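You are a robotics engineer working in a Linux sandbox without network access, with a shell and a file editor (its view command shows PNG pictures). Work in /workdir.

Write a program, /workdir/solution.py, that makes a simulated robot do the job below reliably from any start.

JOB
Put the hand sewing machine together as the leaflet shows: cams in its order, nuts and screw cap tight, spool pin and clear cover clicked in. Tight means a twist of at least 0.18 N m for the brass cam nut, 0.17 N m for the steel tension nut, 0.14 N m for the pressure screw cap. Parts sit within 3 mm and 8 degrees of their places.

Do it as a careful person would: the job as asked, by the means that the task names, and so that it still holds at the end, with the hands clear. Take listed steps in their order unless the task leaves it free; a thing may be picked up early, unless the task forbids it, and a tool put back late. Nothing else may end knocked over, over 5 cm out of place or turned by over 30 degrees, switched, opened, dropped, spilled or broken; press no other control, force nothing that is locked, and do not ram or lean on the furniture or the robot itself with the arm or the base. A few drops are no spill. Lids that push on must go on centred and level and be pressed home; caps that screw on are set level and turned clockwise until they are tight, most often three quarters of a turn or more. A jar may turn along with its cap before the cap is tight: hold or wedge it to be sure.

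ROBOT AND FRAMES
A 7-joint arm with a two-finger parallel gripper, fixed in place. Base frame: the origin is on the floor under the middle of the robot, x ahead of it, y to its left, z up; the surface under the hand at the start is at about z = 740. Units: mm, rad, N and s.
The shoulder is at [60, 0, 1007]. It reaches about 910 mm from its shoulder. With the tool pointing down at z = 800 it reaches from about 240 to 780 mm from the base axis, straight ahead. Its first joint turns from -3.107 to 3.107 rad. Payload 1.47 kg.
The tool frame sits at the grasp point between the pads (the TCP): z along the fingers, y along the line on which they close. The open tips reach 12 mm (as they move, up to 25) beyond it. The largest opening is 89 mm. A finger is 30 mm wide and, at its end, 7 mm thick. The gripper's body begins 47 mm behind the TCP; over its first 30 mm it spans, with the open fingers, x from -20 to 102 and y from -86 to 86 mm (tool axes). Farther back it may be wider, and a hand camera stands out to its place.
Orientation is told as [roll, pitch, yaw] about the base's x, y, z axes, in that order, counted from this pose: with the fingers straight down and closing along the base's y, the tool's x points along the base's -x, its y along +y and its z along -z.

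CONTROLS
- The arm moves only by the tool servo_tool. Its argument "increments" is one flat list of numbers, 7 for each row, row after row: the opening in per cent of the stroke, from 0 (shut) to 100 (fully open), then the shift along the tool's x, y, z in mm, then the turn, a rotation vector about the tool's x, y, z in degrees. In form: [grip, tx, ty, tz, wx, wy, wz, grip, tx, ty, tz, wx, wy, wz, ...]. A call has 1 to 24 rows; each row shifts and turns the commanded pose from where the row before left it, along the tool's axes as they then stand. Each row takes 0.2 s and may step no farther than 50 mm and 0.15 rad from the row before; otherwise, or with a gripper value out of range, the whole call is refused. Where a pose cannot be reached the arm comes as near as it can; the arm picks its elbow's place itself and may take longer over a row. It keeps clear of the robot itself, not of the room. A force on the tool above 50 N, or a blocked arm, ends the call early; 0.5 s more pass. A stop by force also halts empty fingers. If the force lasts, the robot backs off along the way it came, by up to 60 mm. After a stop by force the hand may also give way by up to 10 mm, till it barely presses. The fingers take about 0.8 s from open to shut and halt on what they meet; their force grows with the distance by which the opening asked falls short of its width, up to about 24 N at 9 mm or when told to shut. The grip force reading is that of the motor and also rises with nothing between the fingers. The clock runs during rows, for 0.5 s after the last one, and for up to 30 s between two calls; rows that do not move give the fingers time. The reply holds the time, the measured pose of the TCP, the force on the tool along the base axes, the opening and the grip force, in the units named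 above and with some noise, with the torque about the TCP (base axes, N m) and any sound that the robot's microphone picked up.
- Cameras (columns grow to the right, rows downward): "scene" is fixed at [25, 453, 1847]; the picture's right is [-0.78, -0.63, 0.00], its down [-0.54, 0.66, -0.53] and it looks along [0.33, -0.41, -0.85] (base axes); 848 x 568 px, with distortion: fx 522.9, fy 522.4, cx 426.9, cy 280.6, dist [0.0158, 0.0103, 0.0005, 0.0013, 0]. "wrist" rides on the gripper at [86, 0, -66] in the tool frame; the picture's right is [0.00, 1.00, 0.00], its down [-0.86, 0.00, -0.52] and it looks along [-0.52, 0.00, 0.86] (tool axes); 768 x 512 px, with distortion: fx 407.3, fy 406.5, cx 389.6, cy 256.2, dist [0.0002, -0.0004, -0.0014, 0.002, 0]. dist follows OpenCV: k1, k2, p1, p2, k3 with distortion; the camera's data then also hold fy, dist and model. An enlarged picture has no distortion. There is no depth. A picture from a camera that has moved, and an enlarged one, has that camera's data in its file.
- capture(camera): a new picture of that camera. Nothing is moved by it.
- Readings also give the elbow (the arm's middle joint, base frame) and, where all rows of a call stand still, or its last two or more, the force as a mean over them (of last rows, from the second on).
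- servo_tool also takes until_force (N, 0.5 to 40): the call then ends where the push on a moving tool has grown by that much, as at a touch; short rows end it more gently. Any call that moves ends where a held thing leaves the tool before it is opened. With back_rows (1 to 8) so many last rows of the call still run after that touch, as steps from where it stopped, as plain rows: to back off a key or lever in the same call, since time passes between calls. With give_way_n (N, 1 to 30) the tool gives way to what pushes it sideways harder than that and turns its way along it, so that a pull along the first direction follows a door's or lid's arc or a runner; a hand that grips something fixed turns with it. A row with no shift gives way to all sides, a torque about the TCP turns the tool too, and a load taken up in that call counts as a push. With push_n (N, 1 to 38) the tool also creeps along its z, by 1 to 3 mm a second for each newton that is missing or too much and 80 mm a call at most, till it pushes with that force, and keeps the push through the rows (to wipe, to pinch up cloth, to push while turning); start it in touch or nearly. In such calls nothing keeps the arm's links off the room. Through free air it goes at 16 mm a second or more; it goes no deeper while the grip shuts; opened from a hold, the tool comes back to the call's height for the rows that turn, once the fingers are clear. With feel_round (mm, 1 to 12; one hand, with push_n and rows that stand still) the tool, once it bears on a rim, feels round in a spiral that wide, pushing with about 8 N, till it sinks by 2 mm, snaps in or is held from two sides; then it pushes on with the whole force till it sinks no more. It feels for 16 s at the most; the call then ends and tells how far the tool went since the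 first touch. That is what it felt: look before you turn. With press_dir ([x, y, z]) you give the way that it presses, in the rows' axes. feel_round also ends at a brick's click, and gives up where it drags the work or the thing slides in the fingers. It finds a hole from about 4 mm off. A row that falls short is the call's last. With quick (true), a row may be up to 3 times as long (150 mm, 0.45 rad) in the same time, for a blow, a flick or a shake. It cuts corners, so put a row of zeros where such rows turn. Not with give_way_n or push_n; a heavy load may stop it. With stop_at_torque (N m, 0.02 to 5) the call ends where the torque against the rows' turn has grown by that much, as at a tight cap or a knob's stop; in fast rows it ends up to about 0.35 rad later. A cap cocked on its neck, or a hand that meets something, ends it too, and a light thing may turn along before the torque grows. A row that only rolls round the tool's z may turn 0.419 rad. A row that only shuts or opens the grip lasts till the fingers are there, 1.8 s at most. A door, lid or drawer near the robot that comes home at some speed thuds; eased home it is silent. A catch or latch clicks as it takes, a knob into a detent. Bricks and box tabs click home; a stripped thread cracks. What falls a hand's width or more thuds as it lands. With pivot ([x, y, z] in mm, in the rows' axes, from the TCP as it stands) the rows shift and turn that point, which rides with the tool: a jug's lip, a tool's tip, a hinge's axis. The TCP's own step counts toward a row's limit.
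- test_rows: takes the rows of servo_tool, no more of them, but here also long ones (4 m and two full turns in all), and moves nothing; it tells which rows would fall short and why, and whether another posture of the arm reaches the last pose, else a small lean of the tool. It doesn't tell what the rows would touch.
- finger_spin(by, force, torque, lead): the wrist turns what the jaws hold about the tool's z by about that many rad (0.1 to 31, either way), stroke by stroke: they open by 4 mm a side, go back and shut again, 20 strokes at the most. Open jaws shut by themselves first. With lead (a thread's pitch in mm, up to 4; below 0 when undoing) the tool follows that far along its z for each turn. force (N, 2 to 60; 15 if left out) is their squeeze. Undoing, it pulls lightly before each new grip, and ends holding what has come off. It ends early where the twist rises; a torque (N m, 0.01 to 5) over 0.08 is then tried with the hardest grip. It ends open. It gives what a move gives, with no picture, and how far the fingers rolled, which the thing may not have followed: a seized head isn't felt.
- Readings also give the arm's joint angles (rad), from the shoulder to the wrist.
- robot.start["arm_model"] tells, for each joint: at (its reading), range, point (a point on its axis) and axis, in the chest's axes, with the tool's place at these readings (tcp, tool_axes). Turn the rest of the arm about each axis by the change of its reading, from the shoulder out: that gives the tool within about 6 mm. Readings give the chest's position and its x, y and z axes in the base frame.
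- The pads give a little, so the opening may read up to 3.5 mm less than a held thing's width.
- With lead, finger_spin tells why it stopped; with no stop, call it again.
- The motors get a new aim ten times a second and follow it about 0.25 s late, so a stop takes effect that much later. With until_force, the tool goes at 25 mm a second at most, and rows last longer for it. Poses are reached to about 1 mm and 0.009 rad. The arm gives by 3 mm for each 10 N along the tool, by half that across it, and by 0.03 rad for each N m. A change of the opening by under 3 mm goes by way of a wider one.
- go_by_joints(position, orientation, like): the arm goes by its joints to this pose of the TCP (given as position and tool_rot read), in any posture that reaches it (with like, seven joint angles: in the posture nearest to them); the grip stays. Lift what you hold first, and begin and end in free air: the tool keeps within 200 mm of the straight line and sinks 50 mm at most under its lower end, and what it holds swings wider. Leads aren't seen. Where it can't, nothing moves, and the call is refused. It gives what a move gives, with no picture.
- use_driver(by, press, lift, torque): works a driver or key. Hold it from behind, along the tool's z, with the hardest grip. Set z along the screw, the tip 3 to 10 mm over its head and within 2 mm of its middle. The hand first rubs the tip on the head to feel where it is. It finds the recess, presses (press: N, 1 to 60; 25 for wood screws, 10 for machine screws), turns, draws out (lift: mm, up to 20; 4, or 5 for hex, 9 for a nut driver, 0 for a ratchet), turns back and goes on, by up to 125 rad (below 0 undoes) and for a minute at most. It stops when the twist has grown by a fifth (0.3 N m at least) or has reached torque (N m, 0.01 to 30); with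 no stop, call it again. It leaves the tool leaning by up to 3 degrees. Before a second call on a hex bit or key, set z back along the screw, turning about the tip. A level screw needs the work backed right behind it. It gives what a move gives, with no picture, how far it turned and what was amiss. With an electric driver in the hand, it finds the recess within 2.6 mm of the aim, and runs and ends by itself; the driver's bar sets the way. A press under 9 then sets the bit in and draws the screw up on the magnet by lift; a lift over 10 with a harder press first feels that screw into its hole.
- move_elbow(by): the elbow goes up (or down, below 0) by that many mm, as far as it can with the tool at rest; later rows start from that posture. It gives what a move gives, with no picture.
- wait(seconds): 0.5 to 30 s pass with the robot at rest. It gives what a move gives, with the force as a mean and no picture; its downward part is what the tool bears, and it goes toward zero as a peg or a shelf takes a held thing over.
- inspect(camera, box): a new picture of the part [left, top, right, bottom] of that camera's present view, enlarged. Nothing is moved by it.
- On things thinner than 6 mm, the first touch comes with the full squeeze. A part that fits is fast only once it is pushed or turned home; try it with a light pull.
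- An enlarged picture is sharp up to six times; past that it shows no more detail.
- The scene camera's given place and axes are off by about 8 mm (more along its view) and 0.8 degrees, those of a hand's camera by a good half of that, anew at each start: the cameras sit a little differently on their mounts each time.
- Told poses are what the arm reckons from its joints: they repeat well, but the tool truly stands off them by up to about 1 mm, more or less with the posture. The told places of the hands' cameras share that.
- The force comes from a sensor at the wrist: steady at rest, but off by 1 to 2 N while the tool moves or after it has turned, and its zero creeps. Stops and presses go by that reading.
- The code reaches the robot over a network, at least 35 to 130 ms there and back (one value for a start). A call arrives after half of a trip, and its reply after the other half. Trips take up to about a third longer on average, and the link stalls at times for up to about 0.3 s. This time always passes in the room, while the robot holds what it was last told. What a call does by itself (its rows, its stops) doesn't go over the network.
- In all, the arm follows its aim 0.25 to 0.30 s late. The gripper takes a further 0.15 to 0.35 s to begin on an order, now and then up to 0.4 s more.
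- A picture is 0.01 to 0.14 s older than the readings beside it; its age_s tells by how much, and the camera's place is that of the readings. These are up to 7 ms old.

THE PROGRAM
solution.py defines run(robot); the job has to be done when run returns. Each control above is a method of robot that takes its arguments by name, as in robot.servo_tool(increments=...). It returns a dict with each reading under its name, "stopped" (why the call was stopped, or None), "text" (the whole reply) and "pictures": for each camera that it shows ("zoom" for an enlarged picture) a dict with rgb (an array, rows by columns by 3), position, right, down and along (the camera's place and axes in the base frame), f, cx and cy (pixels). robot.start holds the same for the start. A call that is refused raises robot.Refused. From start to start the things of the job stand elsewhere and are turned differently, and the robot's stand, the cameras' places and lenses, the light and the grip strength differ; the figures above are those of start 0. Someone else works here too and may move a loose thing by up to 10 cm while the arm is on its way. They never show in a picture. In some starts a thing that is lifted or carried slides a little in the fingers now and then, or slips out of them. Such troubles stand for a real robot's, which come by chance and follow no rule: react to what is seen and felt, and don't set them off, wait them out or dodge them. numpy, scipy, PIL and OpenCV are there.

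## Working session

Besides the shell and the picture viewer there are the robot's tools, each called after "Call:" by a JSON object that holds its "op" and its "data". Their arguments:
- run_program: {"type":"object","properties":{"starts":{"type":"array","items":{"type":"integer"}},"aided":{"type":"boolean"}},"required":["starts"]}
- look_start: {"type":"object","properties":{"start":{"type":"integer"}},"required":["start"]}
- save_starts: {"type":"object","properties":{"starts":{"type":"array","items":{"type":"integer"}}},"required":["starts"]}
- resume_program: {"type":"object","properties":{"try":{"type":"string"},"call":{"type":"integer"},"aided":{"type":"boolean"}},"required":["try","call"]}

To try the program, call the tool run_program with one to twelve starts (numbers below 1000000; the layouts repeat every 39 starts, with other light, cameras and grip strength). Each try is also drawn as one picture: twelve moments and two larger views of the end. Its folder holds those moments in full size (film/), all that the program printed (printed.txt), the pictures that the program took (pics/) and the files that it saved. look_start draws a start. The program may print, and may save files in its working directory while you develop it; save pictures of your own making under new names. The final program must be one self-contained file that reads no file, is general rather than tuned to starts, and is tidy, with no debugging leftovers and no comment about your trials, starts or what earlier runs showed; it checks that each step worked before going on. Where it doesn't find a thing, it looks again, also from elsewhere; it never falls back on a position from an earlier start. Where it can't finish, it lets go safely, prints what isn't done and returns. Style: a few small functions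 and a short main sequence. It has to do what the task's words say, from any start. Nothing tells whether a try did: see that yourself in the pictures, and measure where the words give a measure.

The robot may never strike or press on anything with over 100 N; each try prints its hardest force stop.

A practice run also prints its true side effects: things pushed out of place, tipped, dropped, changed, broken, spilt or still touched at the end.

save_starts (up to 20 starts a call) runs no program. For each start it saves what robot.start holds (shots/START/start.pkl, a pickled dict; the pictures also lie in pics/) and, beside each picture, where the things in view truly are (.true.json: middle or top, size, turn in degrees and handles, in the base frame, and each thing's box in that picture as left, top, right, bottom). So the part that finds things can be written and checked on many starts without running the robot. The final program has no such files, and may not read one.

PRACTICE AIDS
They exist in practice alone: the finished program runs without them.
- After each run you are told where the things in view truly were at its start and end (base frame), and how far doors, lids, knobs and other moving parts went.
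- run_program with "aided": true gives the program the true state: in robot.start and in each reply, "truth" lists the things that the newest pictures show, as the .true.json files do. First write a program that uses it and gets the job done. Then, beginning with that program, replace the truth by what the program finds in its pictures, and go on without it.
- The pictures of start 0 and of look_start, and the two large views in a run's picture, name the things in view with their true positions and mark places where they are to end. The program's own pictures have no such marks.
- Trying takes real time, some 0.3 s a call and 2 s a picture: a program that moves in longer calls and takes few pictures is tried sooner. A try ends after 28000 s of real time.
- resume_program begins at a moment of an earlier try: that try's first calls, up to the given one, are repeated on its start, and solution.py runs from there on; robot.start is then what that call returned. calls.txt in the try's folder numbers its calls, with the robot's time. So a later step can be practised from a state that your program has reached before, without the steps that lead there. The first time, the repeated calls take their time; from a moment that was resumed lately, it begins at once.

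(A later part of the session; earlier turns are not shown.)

View /workdir/v/a.jpg

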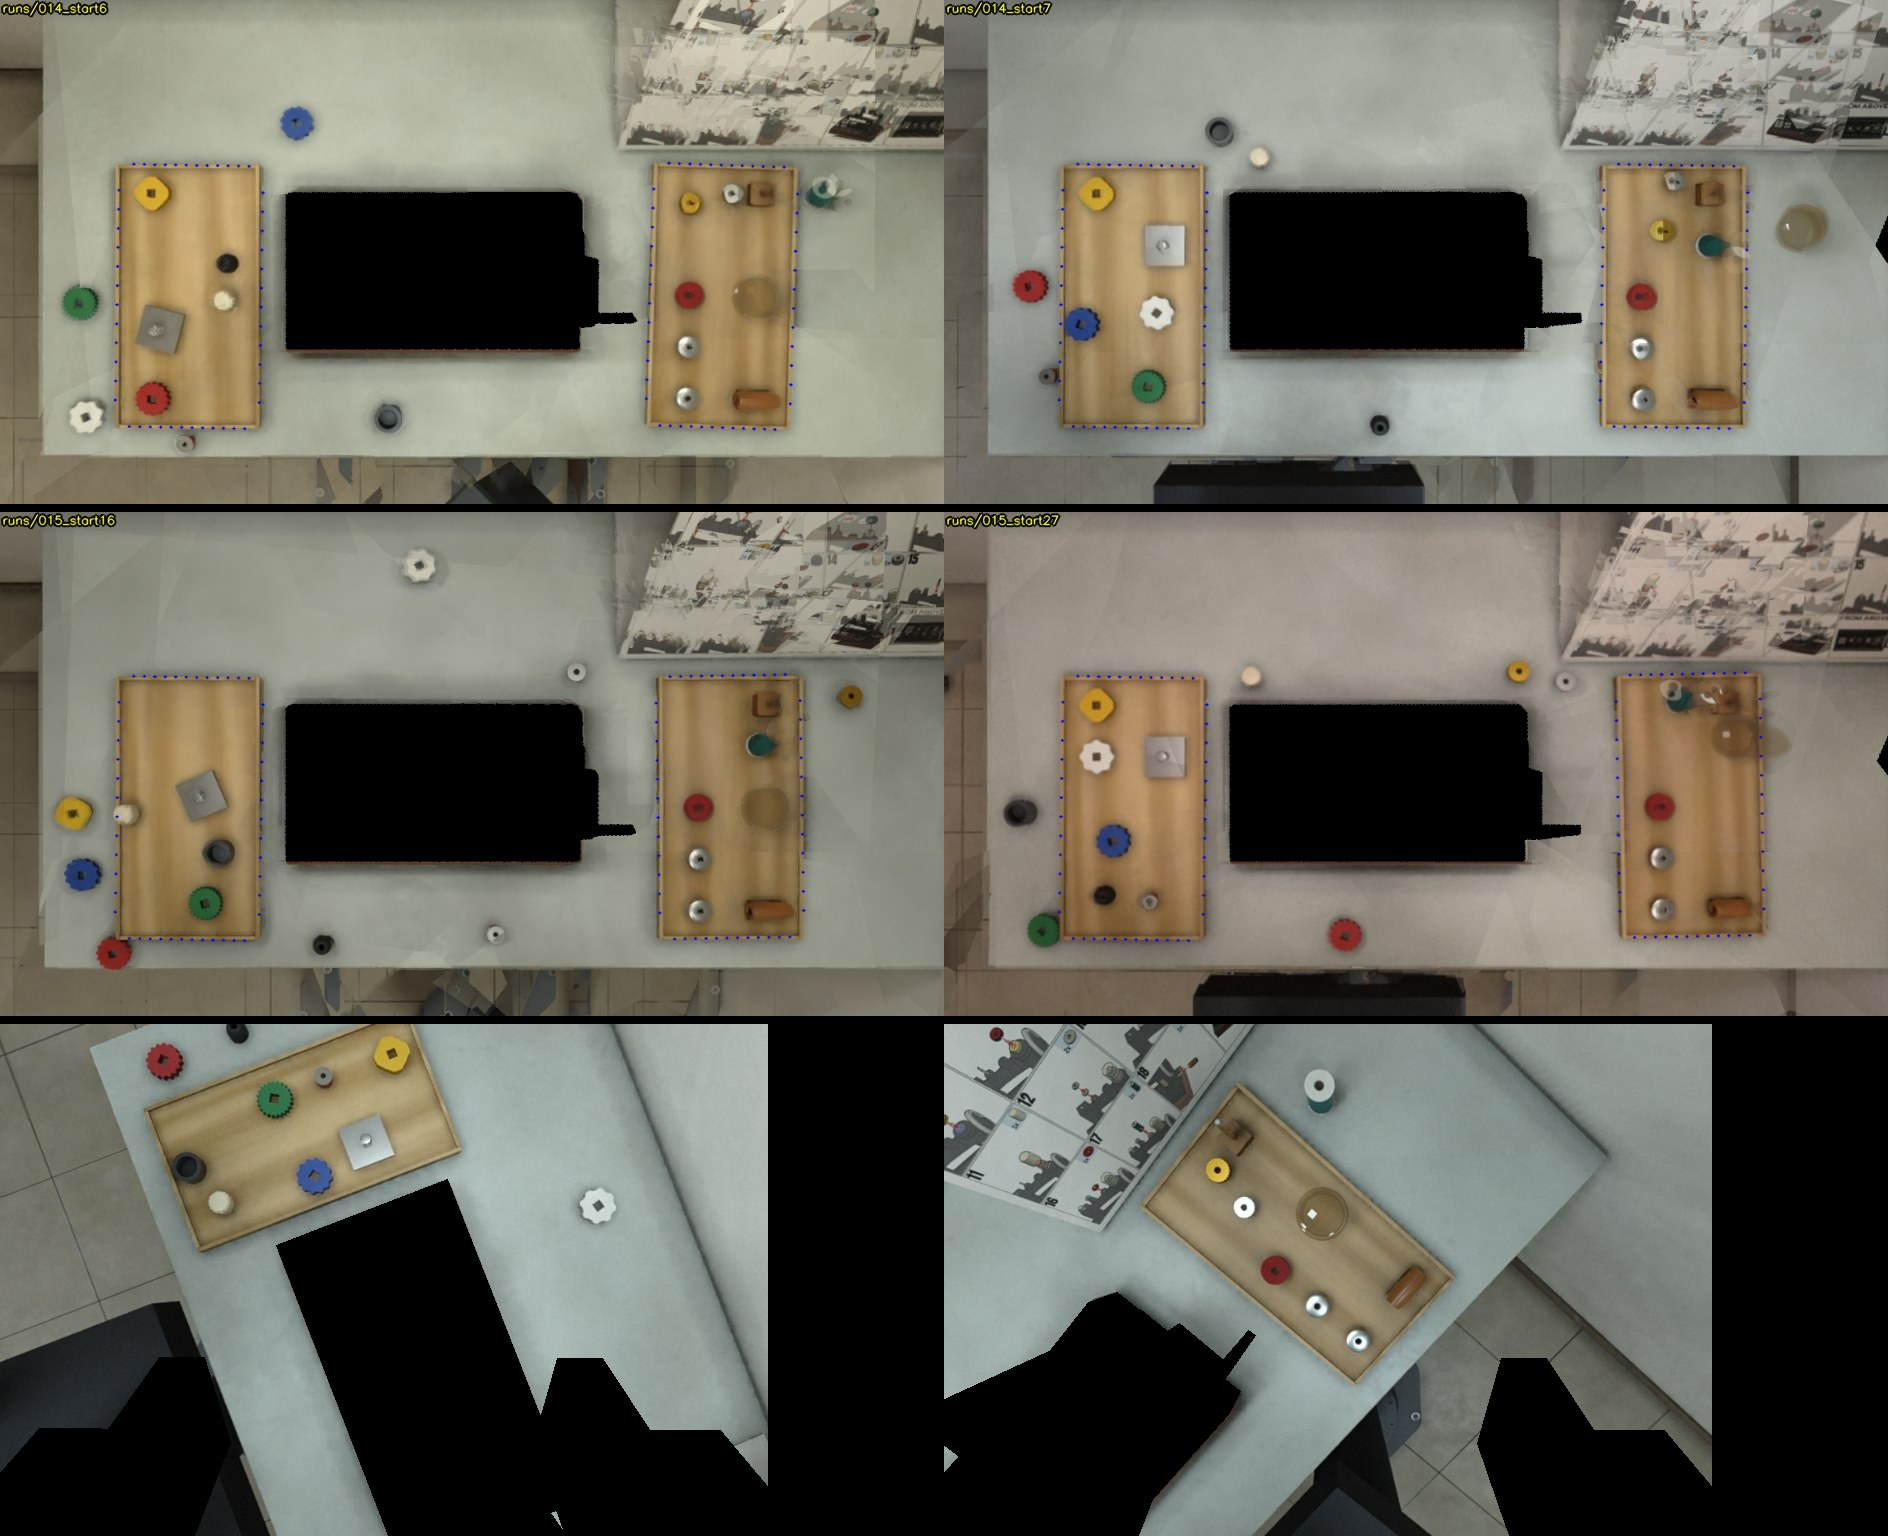

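```bash
cd /workdir; cat dev/exp1.py; cat runs/009_start0/printed.txt | head -70
```

```text
O=np.array([485.636,-66.155,740]); A=rz(-1.5706); MY=-1.5706
W=lambda *q: O+A@np.array(q,float)
def tip(w): return -29.8+np.sqrt(55**2-(w/2-8.5)**2)
def pct(w): return float(np.clip(w/0.888,0,100))
def brief(a,tag):
    r=a.last; t=[l for l in r['text'].split('\n')[8:] if not l.startswith(('chest','joint','elbow','stops so'))]
    print(tag,'t',r['time_s'],'d',(a.pos-a.goal).round(1),'F',r['wrist_force'],'T',r['wrist_torque'],'w',r['gripper_width'],r['grip_force'],'|',' / '.join(t)[:330].replace('the force on the tool changed by as much as was asked; the commanded pose now lies on the row\'s line, as far along as the tool got','touch'))
def pick(a,xy,zfoot,w,ztip,h,lean=0,xa=0,gap=10,tall=0):
    """ztip: height of the pad's lower edge over the foot on the part's axis"""
    R=orient(h,lean); foot=np.array([*xy,zfoot],float)
    p=foot+[0,0,ztip]-R@[xa,0,tip(w)]
    a.goal=p
    a.move([a.p[0],a.p[1],1110]); a.move([p[0],p[1],1110],h,lean,grip=pct(w+gap))
    a.move(p+[0,0,70]); a.move(p+[0,0,10+tall],step=20); a.settle(p+[0,0,10+tall],0.4); a.move(p,step=4,until_force=5); brief(a,' down')
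    a.move(grip=0,hold=1); brief(a,' shut')
    a.off=a.rot.T@(foot-a.pos)
    a.move(a.p+[0,0,30],step=15); a.move([a.p[0],a.p[1],1110]); brief(a,' lifted')
    a.w=w
def over(a,foot,h,lean,dz):
    R=orient(h,lean); a.goal=foot-R@a.off
    a.move([a.goal[0],a.goal[1],1110],h,lean); a.move(a.goal+[0,0,dz+15]); a.move(a.goal+[0,0,dz],step=8); n=a.settle(a.goal+[0,0,dz]); brief(a,f' over{n}')
    a.robot.inspect(camera='wrist',box=[234,250,534,450])
def lower(a,dz,f=4,step=2):
    a.move(a.goal+[0,0,dz],step=step,until_force=f); brief(a,' lower')
def feel(a,push=8,r=3):
    kw={}
    if abs(a.lean)>.01: kw['press_dir']=[float(v) for v in a.R.T@[0,0,-1]]
    a.take(a.robot.servo_tool(increments=[a.grip,0,0,0,0,0,0]*3,push_n=push,feel_round=r,**kw)); a.sync(); brief(a,' feel')
def release(a,extra=6):
    a.move(grip=pct(a.w+extra),hold=3); brief(a,' open')
    a.move(a.p+[0,0,20],step=10); a.move(a.p+[0,0,60])
    a.robot.inspect(camera='wrist',box=[234,130,534,330])
case
 down t 15.3 d [-0.4  0.5 -0.1] F [0.2, 0.1, 0.4] T [-0.01, 0.02, 0.0] w 44.0 0.0 | 
 shut t 16.7 d [-0.4  0.5 -0. ] F [-0.2, 0.1, 0.8] T [-0.03, -0.03, 0.0] w 32.6 23.9 | 
 lifted t 19.9 d [ -0.1   0.8 338.1] F [-0.1, 0.7, -0.1] T [-0.1, -0.03, 0.02] w 32.6 24.0 | 
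 over3 t 30.3 d [ 0.4  0.  24.2] F [-1.1, 1.9, -1.3] T [-0.32, -0.15, 0.04] w 32.6 24.5 | 
 lower t 32.3 d [ 0.1  0.  13.4] F [-0.3, -0.5, -0.5] T [0.06, -0.04, 0.02] w 32.6 24.3 | 
 open t 34.1 d [ 0.  -0.1 13.2] F [-0.5, -0.5, -0.3] T [0.05, 0.02, 0.0] w 37.4 0.1 | 
bobbin
 down t 49.1 d [-0.3 -0.4  2. ] F [-0.1, -0.2, 3.9] T [-0.11, -0.06, -0.01] w 30.7 0.0 | 
 shut t 50.8 d [0.8 0.1 2.1] F [1.5, -1.3, 5.4] T [-0.04, 0.07, -0.01] w 20.4 23.8 | 
 lifted t 54.1 d [ -0.6   0.5 338.7] F [0.0, -0.3, -0.2] T [0.03, 0.01, 0.0] w 20.4 24.2 | 
 over1 t 62.0 d [-0.2  0.2 19.5] F [0.2, 0.1, -0.1] T [-0.01, 0.03, -0.01] w 20.4 23.6 | 
 lower t 64.0 d [0.4 0.2 9.1] F [0.2, -0.2, -0.1] T [0.02, 0.02, 0.0] w 20.4 24.1 | 
 open t 66.0 d [0.4 0.2 9.1] F [0.0, -0.8, -0.2] T [0.1, -0.01, 0.0] w 24.4 0.0 | 
plate
 down t 80.8 d [-0.5  0.3 -0.7] F [0.1, 0.5, 0.5] T [-0.04, 0.01, 0.0] w 22.6 0.0 | 
 shut t 82.2 d [-0.3  0.4  0.7] F [-0.2, 0.4, -0.2] T [-0.06, -0.06, 0.01] w 12.9 23.3 | 
 lifted t 85.4 d [ -0.3   0.  324.2] F [0.0, 0.4, -1.3] T [-0.07, 0.01, -0.01] w 12.9 24.1 | 
 over3 t 94.4 d [-0.6 -0.2 10.3] F [0.0, 0.3, -0.6] T [-0.03, 0.0, 0.0] w 12.9 23.4 | 
 lower t 96.4 d [-0.3  0.  -0.5] F [0.1, 0.0, 0.1] T [0.02, 0.0, 0.0] w 12.9 24.0 | 
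 open t 98.3 d [-0.3  0.  -0.6] F [0.2, -0.2, 0.2] T [0.03, 0.03, -0.01] w 18.5 0.2 | 
blue
 down t 112.7 d [-0.5  0.3  0.4] F [-0.1, 0.3, 0.3] T [-0.05, -0.02, 0.01] w 51.1 0.1 | 
 shut t 114.7 d [-0.3  0.4  0.4] F [-0.2, 0.0, 0.1] T [-0.01, -0.03, 0.0] w 41.1 23.5 | 
 lifted t 117.9 d [  0.    0.6 335.4] F [0.0, 0.2, -0.9] T [-0.05, 0.01, 0.01] w 41.1 23.8 | 
 over3 t 129.8 d [ 0.9 -0.1 58. ] F [-0.3, 0.4, -0.1] T [-0.06, -0.05, 0.0] w 41.1 23.1 | 
 lower t 137.2 d [-0.5 -0.2  0.9] F [-5.2, -0.9, 5.9] T [0.08, 0.1, 0.01] w 41.1 23.7 | 
 open t 139.3 d [-0.6 -0.1  0.9] F [-0.3, -0.4, 0.3] T [0.06, -0.05, 0.0] w 47.4 0.1 | 
yellow
 down t 156.6 d [-0.5 -0.2  0.5] F [-0.2, 0.3, -0.2] T [-0.05, -0.03, 0.0] w 51.1 0.0 | 
 shut t 158.7 d [-0.5 -0.2  0.6] F [0.0, 0.1, -0.1] T [-0.01, 0.0, 0.01] w 0.0 19.2 | 
 lifted t 162.0 d [ -0.9  -0.3 345.6] F [-0.2, -0.1, 0.4] T [0.02, -0.02, 0.0] w 0.0 20.2 | 
 over3 t 173.8 d [ 1.2 -0.2 50.1] F [-0.3, 0.2, 0.1] T [-0.02, -0.04, 0.0] w 0.0 19.5 | 
 lower t 175.8 d [ 1.  -0.3 42.9] F [0.2, -0.4, 0.2] T [0.07, 0.04, 0.0] w 0.0 19.2 | stopped in row 6: touch
 feel t 193.1 d [ 3.9  4.2 42.6] F [-3.4, 3.2, 7.9] T [0.08, 0.08, -0.03] w 0.0 20.3 | the tool went since the first touch: [2.8, 4.3, 0.0]
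 open t 194.9 d [ 4.1  2.2 39. ] F [0.2, 0.1, -0.6] T [-0.02, 0.02, 0.0] w 47.4 0.0 | 
red
 down t 207.3 d [ 0.6 -0.2  0.3] F [0.2, 0.1, 0.3] T [-0.01, 0.03, 0.0] w 51.1 0.1 | 
 shut t 209.3 d [ 0.7 -0.2  0.4] F [0.2, 0.0, -0.1] T [0.0, 0.02, 0.0] w 41.1 24.0 | 
 lifted t 212.5 d [  0.2  -0.5 344.5] F [0.3, -0.2, -0.5] T [0.03, 0.04, -0.01] w 41.1 23.5 | 
 over3 t 221.3 d [-0.1  0.5 42.2] F [-1.0, 0.7, -1.6] T [-0.11, -0.15, -0.01] w 41.1 23.3 | 
 lower t 224.4 d [ 0.2  0.2 23. ] F [-0.7, 0.2, 0.5] T [-0.03, -0.03, 0.0] w 41.1 23.6 | stopped in row 12: touch
 feel t 228.5 d [-1.5 -0.  -7. ] F [-0.4, 0.0, 1.2] T [-0.03, -0.03, 0.0] w 41.1 23.6 | the tool went since the first touch: [-0.7, 0.2, -27.9] / stopped in row 3: it sank and bears again, or is held from two sides; the commanded pose is now the measured one
 open t 230.0 d [-1.5 -0.  -7. ] F [-0.4, 0.1, 0.5] T [-0.02, -0.06, 0.01] w 47.4 0.0 | 
white
 down t 241.9 d [ 0.4 -0.5  0.5] F [-0.2, -0.5, -0.2] T [0.06, -0.04, 0.0] w 51.1 0.0 | 
 shut t 243.6 d [ 0.5 -0.5  0.9] F [0.0, -0.3, 0.5] T [0.04, -0.01, 0.0] w 41.1 24.1 | 
 lifted t 246.8 d [ -0.7   0.  344.9] F [-0.3, -0.3, 0.0] T [0.05, -0.03, 0.02] w 41.1 24.1 | 
 over3 t 255.9 d [ 0.2  0.2 34.2] F [-1.4, 0.9, -1.0] T [-0.15, -0.21, -0.01] w 41.1 24.2 | 
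 giveway t 260.4 d [-0.7  0.7 -0.5] F [-0.2, 0.1, 0.0] T [0.04, -0.03, 0.0] w 41.1 24.0 | 
 open t 261.8 d [-0.6  0.7 -0.5] F [0.0, -0.4, -0.1] T [0.07, -0.01, 0.0] w 47.4 0.0 | 
green
 down t 278.1 d [-0.2 -0.5 -0.4] F [0.3, -0.2, 0.0] T [0.02, 0.05, 0.01] w 51.1 0.0 | 
 shut t 280.4 d [-0.2 -0.4 -0.2] F [0.3, 0.2, -0.2] T [-0.03, 0.04, 0.0] w 41.1 23.8 | 
 lifted t 283.5 d [  0.6  -1.3 335. ] F [0.4, -0.4, -0.7] T [0.06, 0.06, -0.01] w 41.1 24.0 | 
 over3 t 294.3 d [-0.2  0.2 25.7] F [-0.1, 0.0, -0.2] T [0.0, -0.01, 0.0] w 41.1 24.2 | 
 lower t 297.9 d [-0.5 -0.1 -0.7] F [0.1, -0.8, -0.9] T [0.06, 0.02, 0.0] w 41.1 23.6 | 
 open t 299.6 d [-0.5 -0.1 -0.5] F [0.2, -0.5, -0.5] T [0.07, 0.02, 0.0] w 47.4 0.1 | 
brass
 down t 315.4 d [0.1 0.2 0.4] F [-0.4, -0.1, 0.2] T [0.02, -0.06, 0.0] w 37.4 0.0 | 
 shut t 317.1 d [0.1 0.3 0.5] F [0.0, -0.2, 0.8] T [0.04, 0.0, 0.0] w 27.4 23.3 | 
 lifted t 320.3 d [ -0.7  -0.3 342.4] F [0.3, -0.4, -0.2] T [0.06, 0.06, 0.01] w 27.4 23.2 | 
 over3 t 329.4 d [-0.1 -0.9 16.5] F [-1.6, 1.0, -1.4] T [-0.16, -0.23, 0.0] w 27.4 23.8 | 
 lower t 331.1 d [-0.2 -0.9 11.3] F [-0.9, 0.3, 0.4] T [-0.03, 0.01, 0.0] w 27.4 24.5 | stopped in row 5: touch
 feel t 337.2 d [-0.4 -0.4  6.1] F [-0.4, -0.2, 0.9] T [0.03, 0.02, -0.09] w 26.6 23.8 | the tool went since the first touch: [-0.4, 0.6, -5.2] / stopped in row 3: it sank and bears again, or is held from two sides; the commanded pose is now the measured one
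 spin t 399.5 d [-0.6 -0.9  4.9] F [-3.9, 2.0, -2.8] T [-0.3, -0.57, -0.01] w 40.3 0.1 | fingers rolled: 17.104 / strokes: 6
    [0.018, 0.014, 0.164] None
 spin t 460.6 d [-1.1 -0.6  3.8] F [-4.2, 1.9, -2.6] T [-0.28, -0.62, -0.01] w 40.3 0.0 | fingers rolled: 15.708 / strokes: 6
    [0.014, 0.007, 0.166] None
 spin t 497.8 d [-0.6 -0.9  6. ] F [0.5, -0.5, 0.7] T [0.07, 0.06, -0.01] w 40.0 0.1 | fingers rolled: 5.288 / strokes: 4 / stopped: the twist at the wrist rose to the torque asked for
```

```bash
cd /workdir; ls; ls src dev runs; wc -l src/*; cat src/a_base.py
```

```text
dev
pics
runs
shots
solution.py
src
start0
v
dev:
cal.py
cal0.pkl
cal1.pkl
col1.py
col2.py
dv.py
exp1.py
exp2.py
exp3.py
lib0.py
lib1.py
m0.py
m1.py
mont.py
p1.py
p2.py
t1.py
t10.py
t11.py
t12.py
t13.py
t14.py
t15.py
t16.py
t17.py
t18.py
t19.py
t2.py
t3.py
t4.py
t5.py
t6.py
t7.py
t8.py
t9.py
trays.pkl
truth.py
vis0.py
x0.npy

runs:
003_start0
004_start0
005_start0
006_start0
007_start0
008_start0
009_start0
010_start0
010_start39
011_start0
012_start0
013_start1
013_start11
013_start14
013_start7
014_start0
014_start1
014_start10
014_start11
014_start2
014_start3
014_start4
014_start5
014_start6
014_start7
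014_start8
014_start9
015_start13
015_start16
015_start21
015_start22
015_start27
015_start33
015_start35
015_start37
016_start13
016_start21
016_start24
016_start27

src:
a_base.py
b_machine.py
c_table.py
  301 src/a_base.py
   88 src/b_machine.py
   38 src/c_table.py
  427 total
"""Puts the hand sewing machine together as its leaflet shows, guided by the wrist camera and by touch."""
from collections import namedtuple
from functools import cached_property
from itertools import product

import cv2
import numpy as np
from scipy.optimize import least_squares, linear_sum_assignment
from scipy.signal import fftconvolve
from scipy.spatial.transform import Rotation

TABLE = 740.0                       # height of the table top; the calibration refines it
TRAVEL = 1120.0                     # at this height the hand and its load pass over everything
SHOULDER = np.array([60.0, 0.0, 1007.0])
UPPER_ARM, FOREARM = 297.7, 351.2
SHORTEST, LONGEST = 150.0, 628.0
LENS = np.array([86.0, 0.0, -66.0])  # the wrist camera's place in the tool frame
UP = np.array([0.0, 0.0, 1.0])
STROKE = 88.8


class Failed(Exception):
    """A step did not work."""


# ---------------------------------------------------------------- geometry

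def turn(angle):
    return Rotation.from_euler('z', angle).as_matrix()


def attitude(heading, lean=0.0):
    """Tool axes: the camera side faces `heading`, and the hand's body tips that way by `lean`."""
    return Rotation.from_euler('ZY', [heading, lean]).as_matrix() @ np.diag([1.0, -1.0, -1.0])


def azimuth(point):
    return np.arctan2(point[1] - SHOULDER[1], point[0] - SHOULDER[0])


def wrap(angle, period=2 * np.pi):
    return (angle + period / 2) % period - period / 2


def unit(vector):
    return vector / (np.linalg.norm(vector, axis=-1, keepdims=True) + 1e-12)


def grid(xs, ys, z):
    x, y = np.meshgrid(xs, ys)
    return np.stack([x, y, np.full(x.shape, float(z))], -1)


class Frame(namedtuple('Frame', 'origin axes')):
    """A right-handed frame within the base frame."""

    def out(self, *point):
        return self.origin + np.asarray(point if len(point) == 3 else point[0], float) @ self.axes.T

    def into(self, point):
        return (np.asarray(point, float) - self.origin) @ self.axes

    def chain(self, inner):
        return Frame(self.out(inner.origin), self.axes @ inner.axes)

    def nudged(self, shift, spin):
        return self.chain(Frame(shift, Rotation.from_rotvec(spin).as_matrix()))

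    @property
    def yaw(self):
        return np.arctan2(self.axes[1, 0], self.axes[0, 0])


class Block(namedtuple('Block', 'frame half_x half_y height rounding', defaults=[0.0])):
    """An obstacle: an upright box or, with rounding, a cylinder that stands at the origin of its frame."""

    def distance(self, points):
        """How far the points lie outside; below zero inside."""
        q = self.frame.into(points)
        x, y, z = np.abs(q[..., 0]) - self.half_x, np.abs(q[..., 1]) - self.half_y, q[..., 2] - self.height
        flat = np.hypot(np.maximum(x, 0), np.maximum(y, 0)) + np.minimum(np.maximum(x, y), 0) - self.rounding
        return np.hypot(np.maximum(flat, 0), np.maximum(z, 0)) + np.minimum(np.maximum(flat, z), 0)

    def corners(self):
        half = np.array([self.half_x + self.rounding, self.half_y + self.rounding, self.height])
        return self.frame.out(half * list(product((-1, 1), (-1, 1), (0, 1))))


def box(frame, x0, x1, y0, y1, height):
    return Block(Frame(frame.out((x0 + x1) / 2, (y0 + y1) / 2, 0), frame.axes), (x1 - x0) / 2, (y1 - y0) / 2, height)


def skeleton(point, heading, lean):
    """The wrist joint and the raised elbow for a tool pose, and the joint angles that roughly give them."""
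    along = attitude(heading, lean)[:, 2]
    flange = np.asarray(point, float) - 246.8 * along
    side = azimuth(flange)
    outward = turn(side)[:, 0]
    wrist = flange - 76 * unit(outward - (outward @ along) * along)
    span = np.linalg.norm(wrist - SHOULDER)
    rise, bend = np.arccos(np.clip([(UPPER_ARM ** 2 + span ** 2 - FOREARM ** 2) / (2 * UPPER_ARM * span),
                                    (span ** 2 - UPPER_ARM ** 2 - FOREARM ** 2) / (2 * UPPER_ARM * FOREARM)], -1, 1))
    tilt = np.arctan2((wrist - SHOULDER) @ outward, wrist[2] - SHOULDER[2]) - rise
    elbow = SHOULDER + UPPER_ARM * (np.sin(tilt) * outward + np.cos(tilt) * UP)
    pitch = np.pi + lean * np.cos(heading - side) - tilt - bend - 0.22
    return wrist, elbow, [side, tilt - 0.18, 0.0, bend + 0.4, 0.0, pitch, side - heading]


def stretch(point, heading, lean):
    """Distance from the shoulder to the wrist joint; the arm works between SHORTEST and LONGEST."""
    return np.linalg.norm(skeleton(point, heading, lean)[0] - SHOULDER)


# ---------------------------------------------------------------- pictures
# An outline is an array of edge elements, each a pair of near points.

class View:
    """One picture, the tool's frame when it was taken, and the camera's frame, which follows from its mount."""

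    def __init__(self, picture, tool, mount):
        self.rgb, self.tool, self.eye = np.asarray(picture['rgb']), tool, tool.chain(mount)
        self.colours = self.rgb.astype(np.float32)
        self.focal = np.array([picture['f'], picture.get('fy', picture['f'])])
        self.centre = np.array([picture['cx'], picture['cy']])
        self.dist = np.array(picture.get('dist', np.zeros(5)), float)

    def pixel(self, points):
        q = self.eye.into(points)
        x, y = np.moveaxis(np.clip(q[..., :2] / np.maximum(q[..., 2:], 1), -3, 3), -1, 0)
        k1, k2, p1, p2, _ = self.dist
        r = x * x + y * y
        gain = 1 + k1 * r + k2 * r * r + 2 * p1 * y + 2 * p2 * x
        return np.stack([x * gain + p2 * r, y * gain + p1 * r], -1) * self.focal + self.centre

    def rays(self, pixels):
        lens = np.array([[self.focal[0], 0, self.centre[0]], [0, self.focal[1], self.centre[1]], [0, 0, 1]])
        flat = cv2.undistortPoints(np.asarray(pixels, float).reshape(-1, 1, 2), lens, self.dist)[:, 0]
        return np.c_[flat, np.ones(len(flat))] @ self.eye.axes.T

    def sample(self, points):
        """Colours at a two-dimensional array of points; NaN outside the picture."""
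        where = self.pixel(points).astype(np.float32)
        return cv2.remap(self.colours, where[..., 0], where[..., 1], cv2.INTER_LINEAR,
                         borderMode=cv2.BORDER_CONSTANT, borderValue=(np.nan,) * 3)

    def hide(self, corners):
        """Blank out what the convex body with these corners covers."""
        corners = np.asarray(corners)[self.eye.into(corners)[:, 2] > 10]
        if len(corners) > 2:
            cv2.fillConvexPoly(self.colours, cv2.convexHull(self.pixel(corners).astype(np.int32)), (np.nan,) * 3)

    def trace(self, edges, reach):
        """The picture's edge within `reach` mm across each edge element.

        Returns the pixels found, the normals, and weights that turn pixels into mm (0 where no edge shows)."""
        ends = self.pixel(edges)
        normals = unit((ends[:, 1] - ends[:, 0]) @ [[0, 1], [-1, 0]])
        scale = self.focal[0] / self.eye.into(edges[:, 0])[:, 2].mean()
        steps = np.arange(-int(reach * scale) - 3, int(reach * scale) + 3.1, 0.5)
        where = (ends[:, :1] + normals[:, None] * steps[:, None]).astype(np.float32)
        profile = cv2.remap(self.soft, where[..., 0], where[..., 1], cv2.INTER_CUBIC, borderMode=cv2.BORDER_REPLICATE)
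        slope = np.linalg.norm(profile[:, 2:] - profile[:, :-2], axis=2)
        crest = (slope[:, 1:-1] >= slope[:, 2:]) & (slope[:, 1:-1] >= slope[:, :-2])
        liking = np.sqrt(slope[:, 1:-1]) * np.exp(-0.5 * (steps[2:-2] / (reach * scale)) ** 2) * crest
        best = liking.argmax(1)
        before, at, after = (slope[np.arange(len(best)), best + k] for k in range(3))
        shift = steps[best + 2] + np.clip(0.25 * (before - after) / np.minimum(before - 2 * at + after, -1e-6), -1, 1)
        shown = (at > self.grain) & (liking.max(1) > 0) & self.holds(ends[:, 0])
        return ends[:, 0] + normals * shift[:, None], normals, shown / scale

    def holds(self, pixels, margin=4):
        return ((pixels > margin) & (pixels < np.array(self.rgb.shape[1::-1]) - margin)).all(-1)

    @cached_property
    def soft(self):
        return cv2.GaussianBlur(np.sqrt(self.rgb.astype(np.float32)) * 16, (0, 0), 1.2)

    @cached_property
    def grain(self):
        """The slope that an edge must have to stand out from the picture's noise."""
        return 1.0 + 3 * np.median(np.linalg.norm(np.diff(self.soft[::8], axis=1), axis=2))


def misfit(view, edges, traced):
    """How far, in mm, the edge elements lie from the traced edges."""
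    pixels, normals, weights = traced
    return ((view.pixel(edges[:, 0]) - pixels) * normals).sum(1) * weights


def line(start, end, count=10):
    points = np.linspace(start, end, count)
    return np.stack([points, points + 0.1 * unit(points[-1] - points[0])], 1)


def rim(radius, z, lobes=0, middle=0.0, span=2 * np.pi):
    count = int(span * (4 + radius / 2 + lobes / 3))
    angle = middle + span * ((np.arange(count)[:, None] + [0.5, 0.51]) / count - 0.5)
    radius = radius + (1.35 * np.cos(lobes * angle) if lobes else 0)
    return np.stack([radius * np.cos(angle), radius * np.sin(angle), np.full(angle.shape, z)], -1)


def oblong(half_x, half_y, z):
    corners = np.array([[half_x, half_y, z], [-half_x, half_y, z], [-half_x, -half_y, z], [half_x, -half_y, z]])
    return np.concatenate([line(0.9 * a + 0.1 * b, 0.1 * a + 0.9 * b, 12) for a, b in zip(corners, np.roll(corners, 1, 0))])


def flanks(radius, low, high, eye):
    """The two side lines of an upright cylinder as seen from `eye`."""
    spread = np.arccos(radius / max(np.hypot(eye[0], eye[1]), radius))
    sides = [turn(np.arctan2(eye[1], eye[0]) + sign * spread) @ [radius, 0, 0] for sign in (-1, 1)]
    return np.concatenate([line(side + low * UP, side + high * UP, int(6 + (high - low) / 4)) for side in sides])


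# ---------------------------------------------------------------- the arm

class Arm:
    """Keeps track of the commanded pose (point, heading, lean) and turns goals into servo rows."""

    def __init__(self, robot):
        self.robot, self.opening = robot, STROKE
        self.take(robot.start)
        self.resync()
        camera = robot.start['pictures']['wrist']
        axes = Rotation.from_matrix(np.transpose([camera['right'], camera['down'], camera['along']])).as_matrix()
        self.mount = Frame(self.tool.into(camera['position']), self.tool.axes.T @ axes)

    def take(self, reply):
        self.reply = reply
        axes = Rotation.from_euler('xyz', reply['tool_rot']).as_matrix() @ np.diag([-1.0, 1.0, -1.0])
        self.tool = Frame(np.array(reply['position'], float), axes)
        self.width = reply['gripper_width']
        return reply

    def resync(self):
        self.point, self.axes = self.tool
        heading = np.arctan2(self.axes[0, 1], -self.axes[1, 1])
        unwound = azimuth(self.point) - self.reply['joint angles'][6]
        self.heading = unwound + wrap(heading - unwound)
        self.lean = np.arctan2(-self.axes[2, 0], -self.axes[2, 2])

    def servo(self, rows, **options):
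        """Rows of shift and turn at the present opening; True if the robot ended them early."""
        grip = float(np.clip(self.opening / STROKE * 100, 0, 100))
        for first in range(0, len(rows), 24):
            numbers = [float(v) for row in rows[first:first + 24] for v in (grip, *row)]
            if self.take(self.robot.servo_tool(increments=numbers, **options))['stopped']:
                return True
        return False

    def follow(self, poses, step=45.0, **options):
        """Go through (point, heading, lean) poses in straight lines; True if the last was reached."""
        rows, last, at, axes = [], np.r_[self.point, self.heading, self.lean], self.point, self.axes
        for pose in (np.r_[tuple(p)] for p in poses):
            change = pose - last
            count = max(1, int(np.ceil(max(np.linalg.norm(change[:3]) / step, np.linalg.norm(change[3:]) / 0.135))))
            for between in np.linspace(last, pose, count + 1)[1:]:
                turned = attitude(*between[3:])
                spin = Rotation.from_matrix(axes.T @ turned).as_rotvec(degrees=True)
                rows.append([*(between[:3] - at) @ axes, *spin])
                at, axes = between[:3], turned
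            last = pose
        stopped = self.servo(rows, **options)
        on_line = stopped and "row's line" in self.reply['stopped']
        if on_line:
            way = unit(at - self.point)
            at = self.point + way * ((self.tool.origin - self.point) @ way)
        if on_line or not (stopped or 'out of reach' in self.reply['text']):
            self.point, self.axes, self.heading, self.lean = at, axes, last[3], last[4]
            return not stopped
        self.resync()
        return False

    def move(self, point, heading=None, lean=None, **options):
        heading = self.heading if heading is None else heading
        return self.follow([(point, heading, self.lean if lean is None else lean)], **options)

    def swing(self, point, heading, lean):
        """Go by the joints to a pose in free air, ending with the elbow up."""
        angles = Rotation.from_matrix(attitude(heading, lean) @ np.diag([-1.0, 1.0, -1.0])).as_euler('xyz')
        like = [float(v) for v in skeleton(point, heading, lean)[2]]
        try:
            self.take(self.robot.go_by_joints(position=[float(v) for v in point], orientation=angles.tolist(), like=like))
        except self.robot.Refused:
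            return self.move(point, heading, lean)
        self.point, self.axes, self.heading, self.lean = np.array(point, float), attitude(heading, lean), heading, lean

    def look(self, box=None):
        if box is None:
            picture = self.robot.capture(camera='wrist')['pictures']['wrist']
        else:
            picture = self.robot.inspect(camera='wrist', box=[int(v) for v in box])['pictures']['zoom']
        return View(picture, self.tool, self.mount)

    def look_from(self, eye, heading, lean):
        """A picture with the camera at `eye`, or as near to it as the arm reaches."""
        point = np.asarray(eye, float) - attitude(heading, lean) @ LENS
        while stretch(point, heading, lean) > LONGEST - 15:
            point[:2] -= 10 * unit(point[:2] - SHOULDER[:2])
        self.swing(point, heading, lean)
        self.take(self.robot.wait(seconds=0.5))
        return self.look()
```

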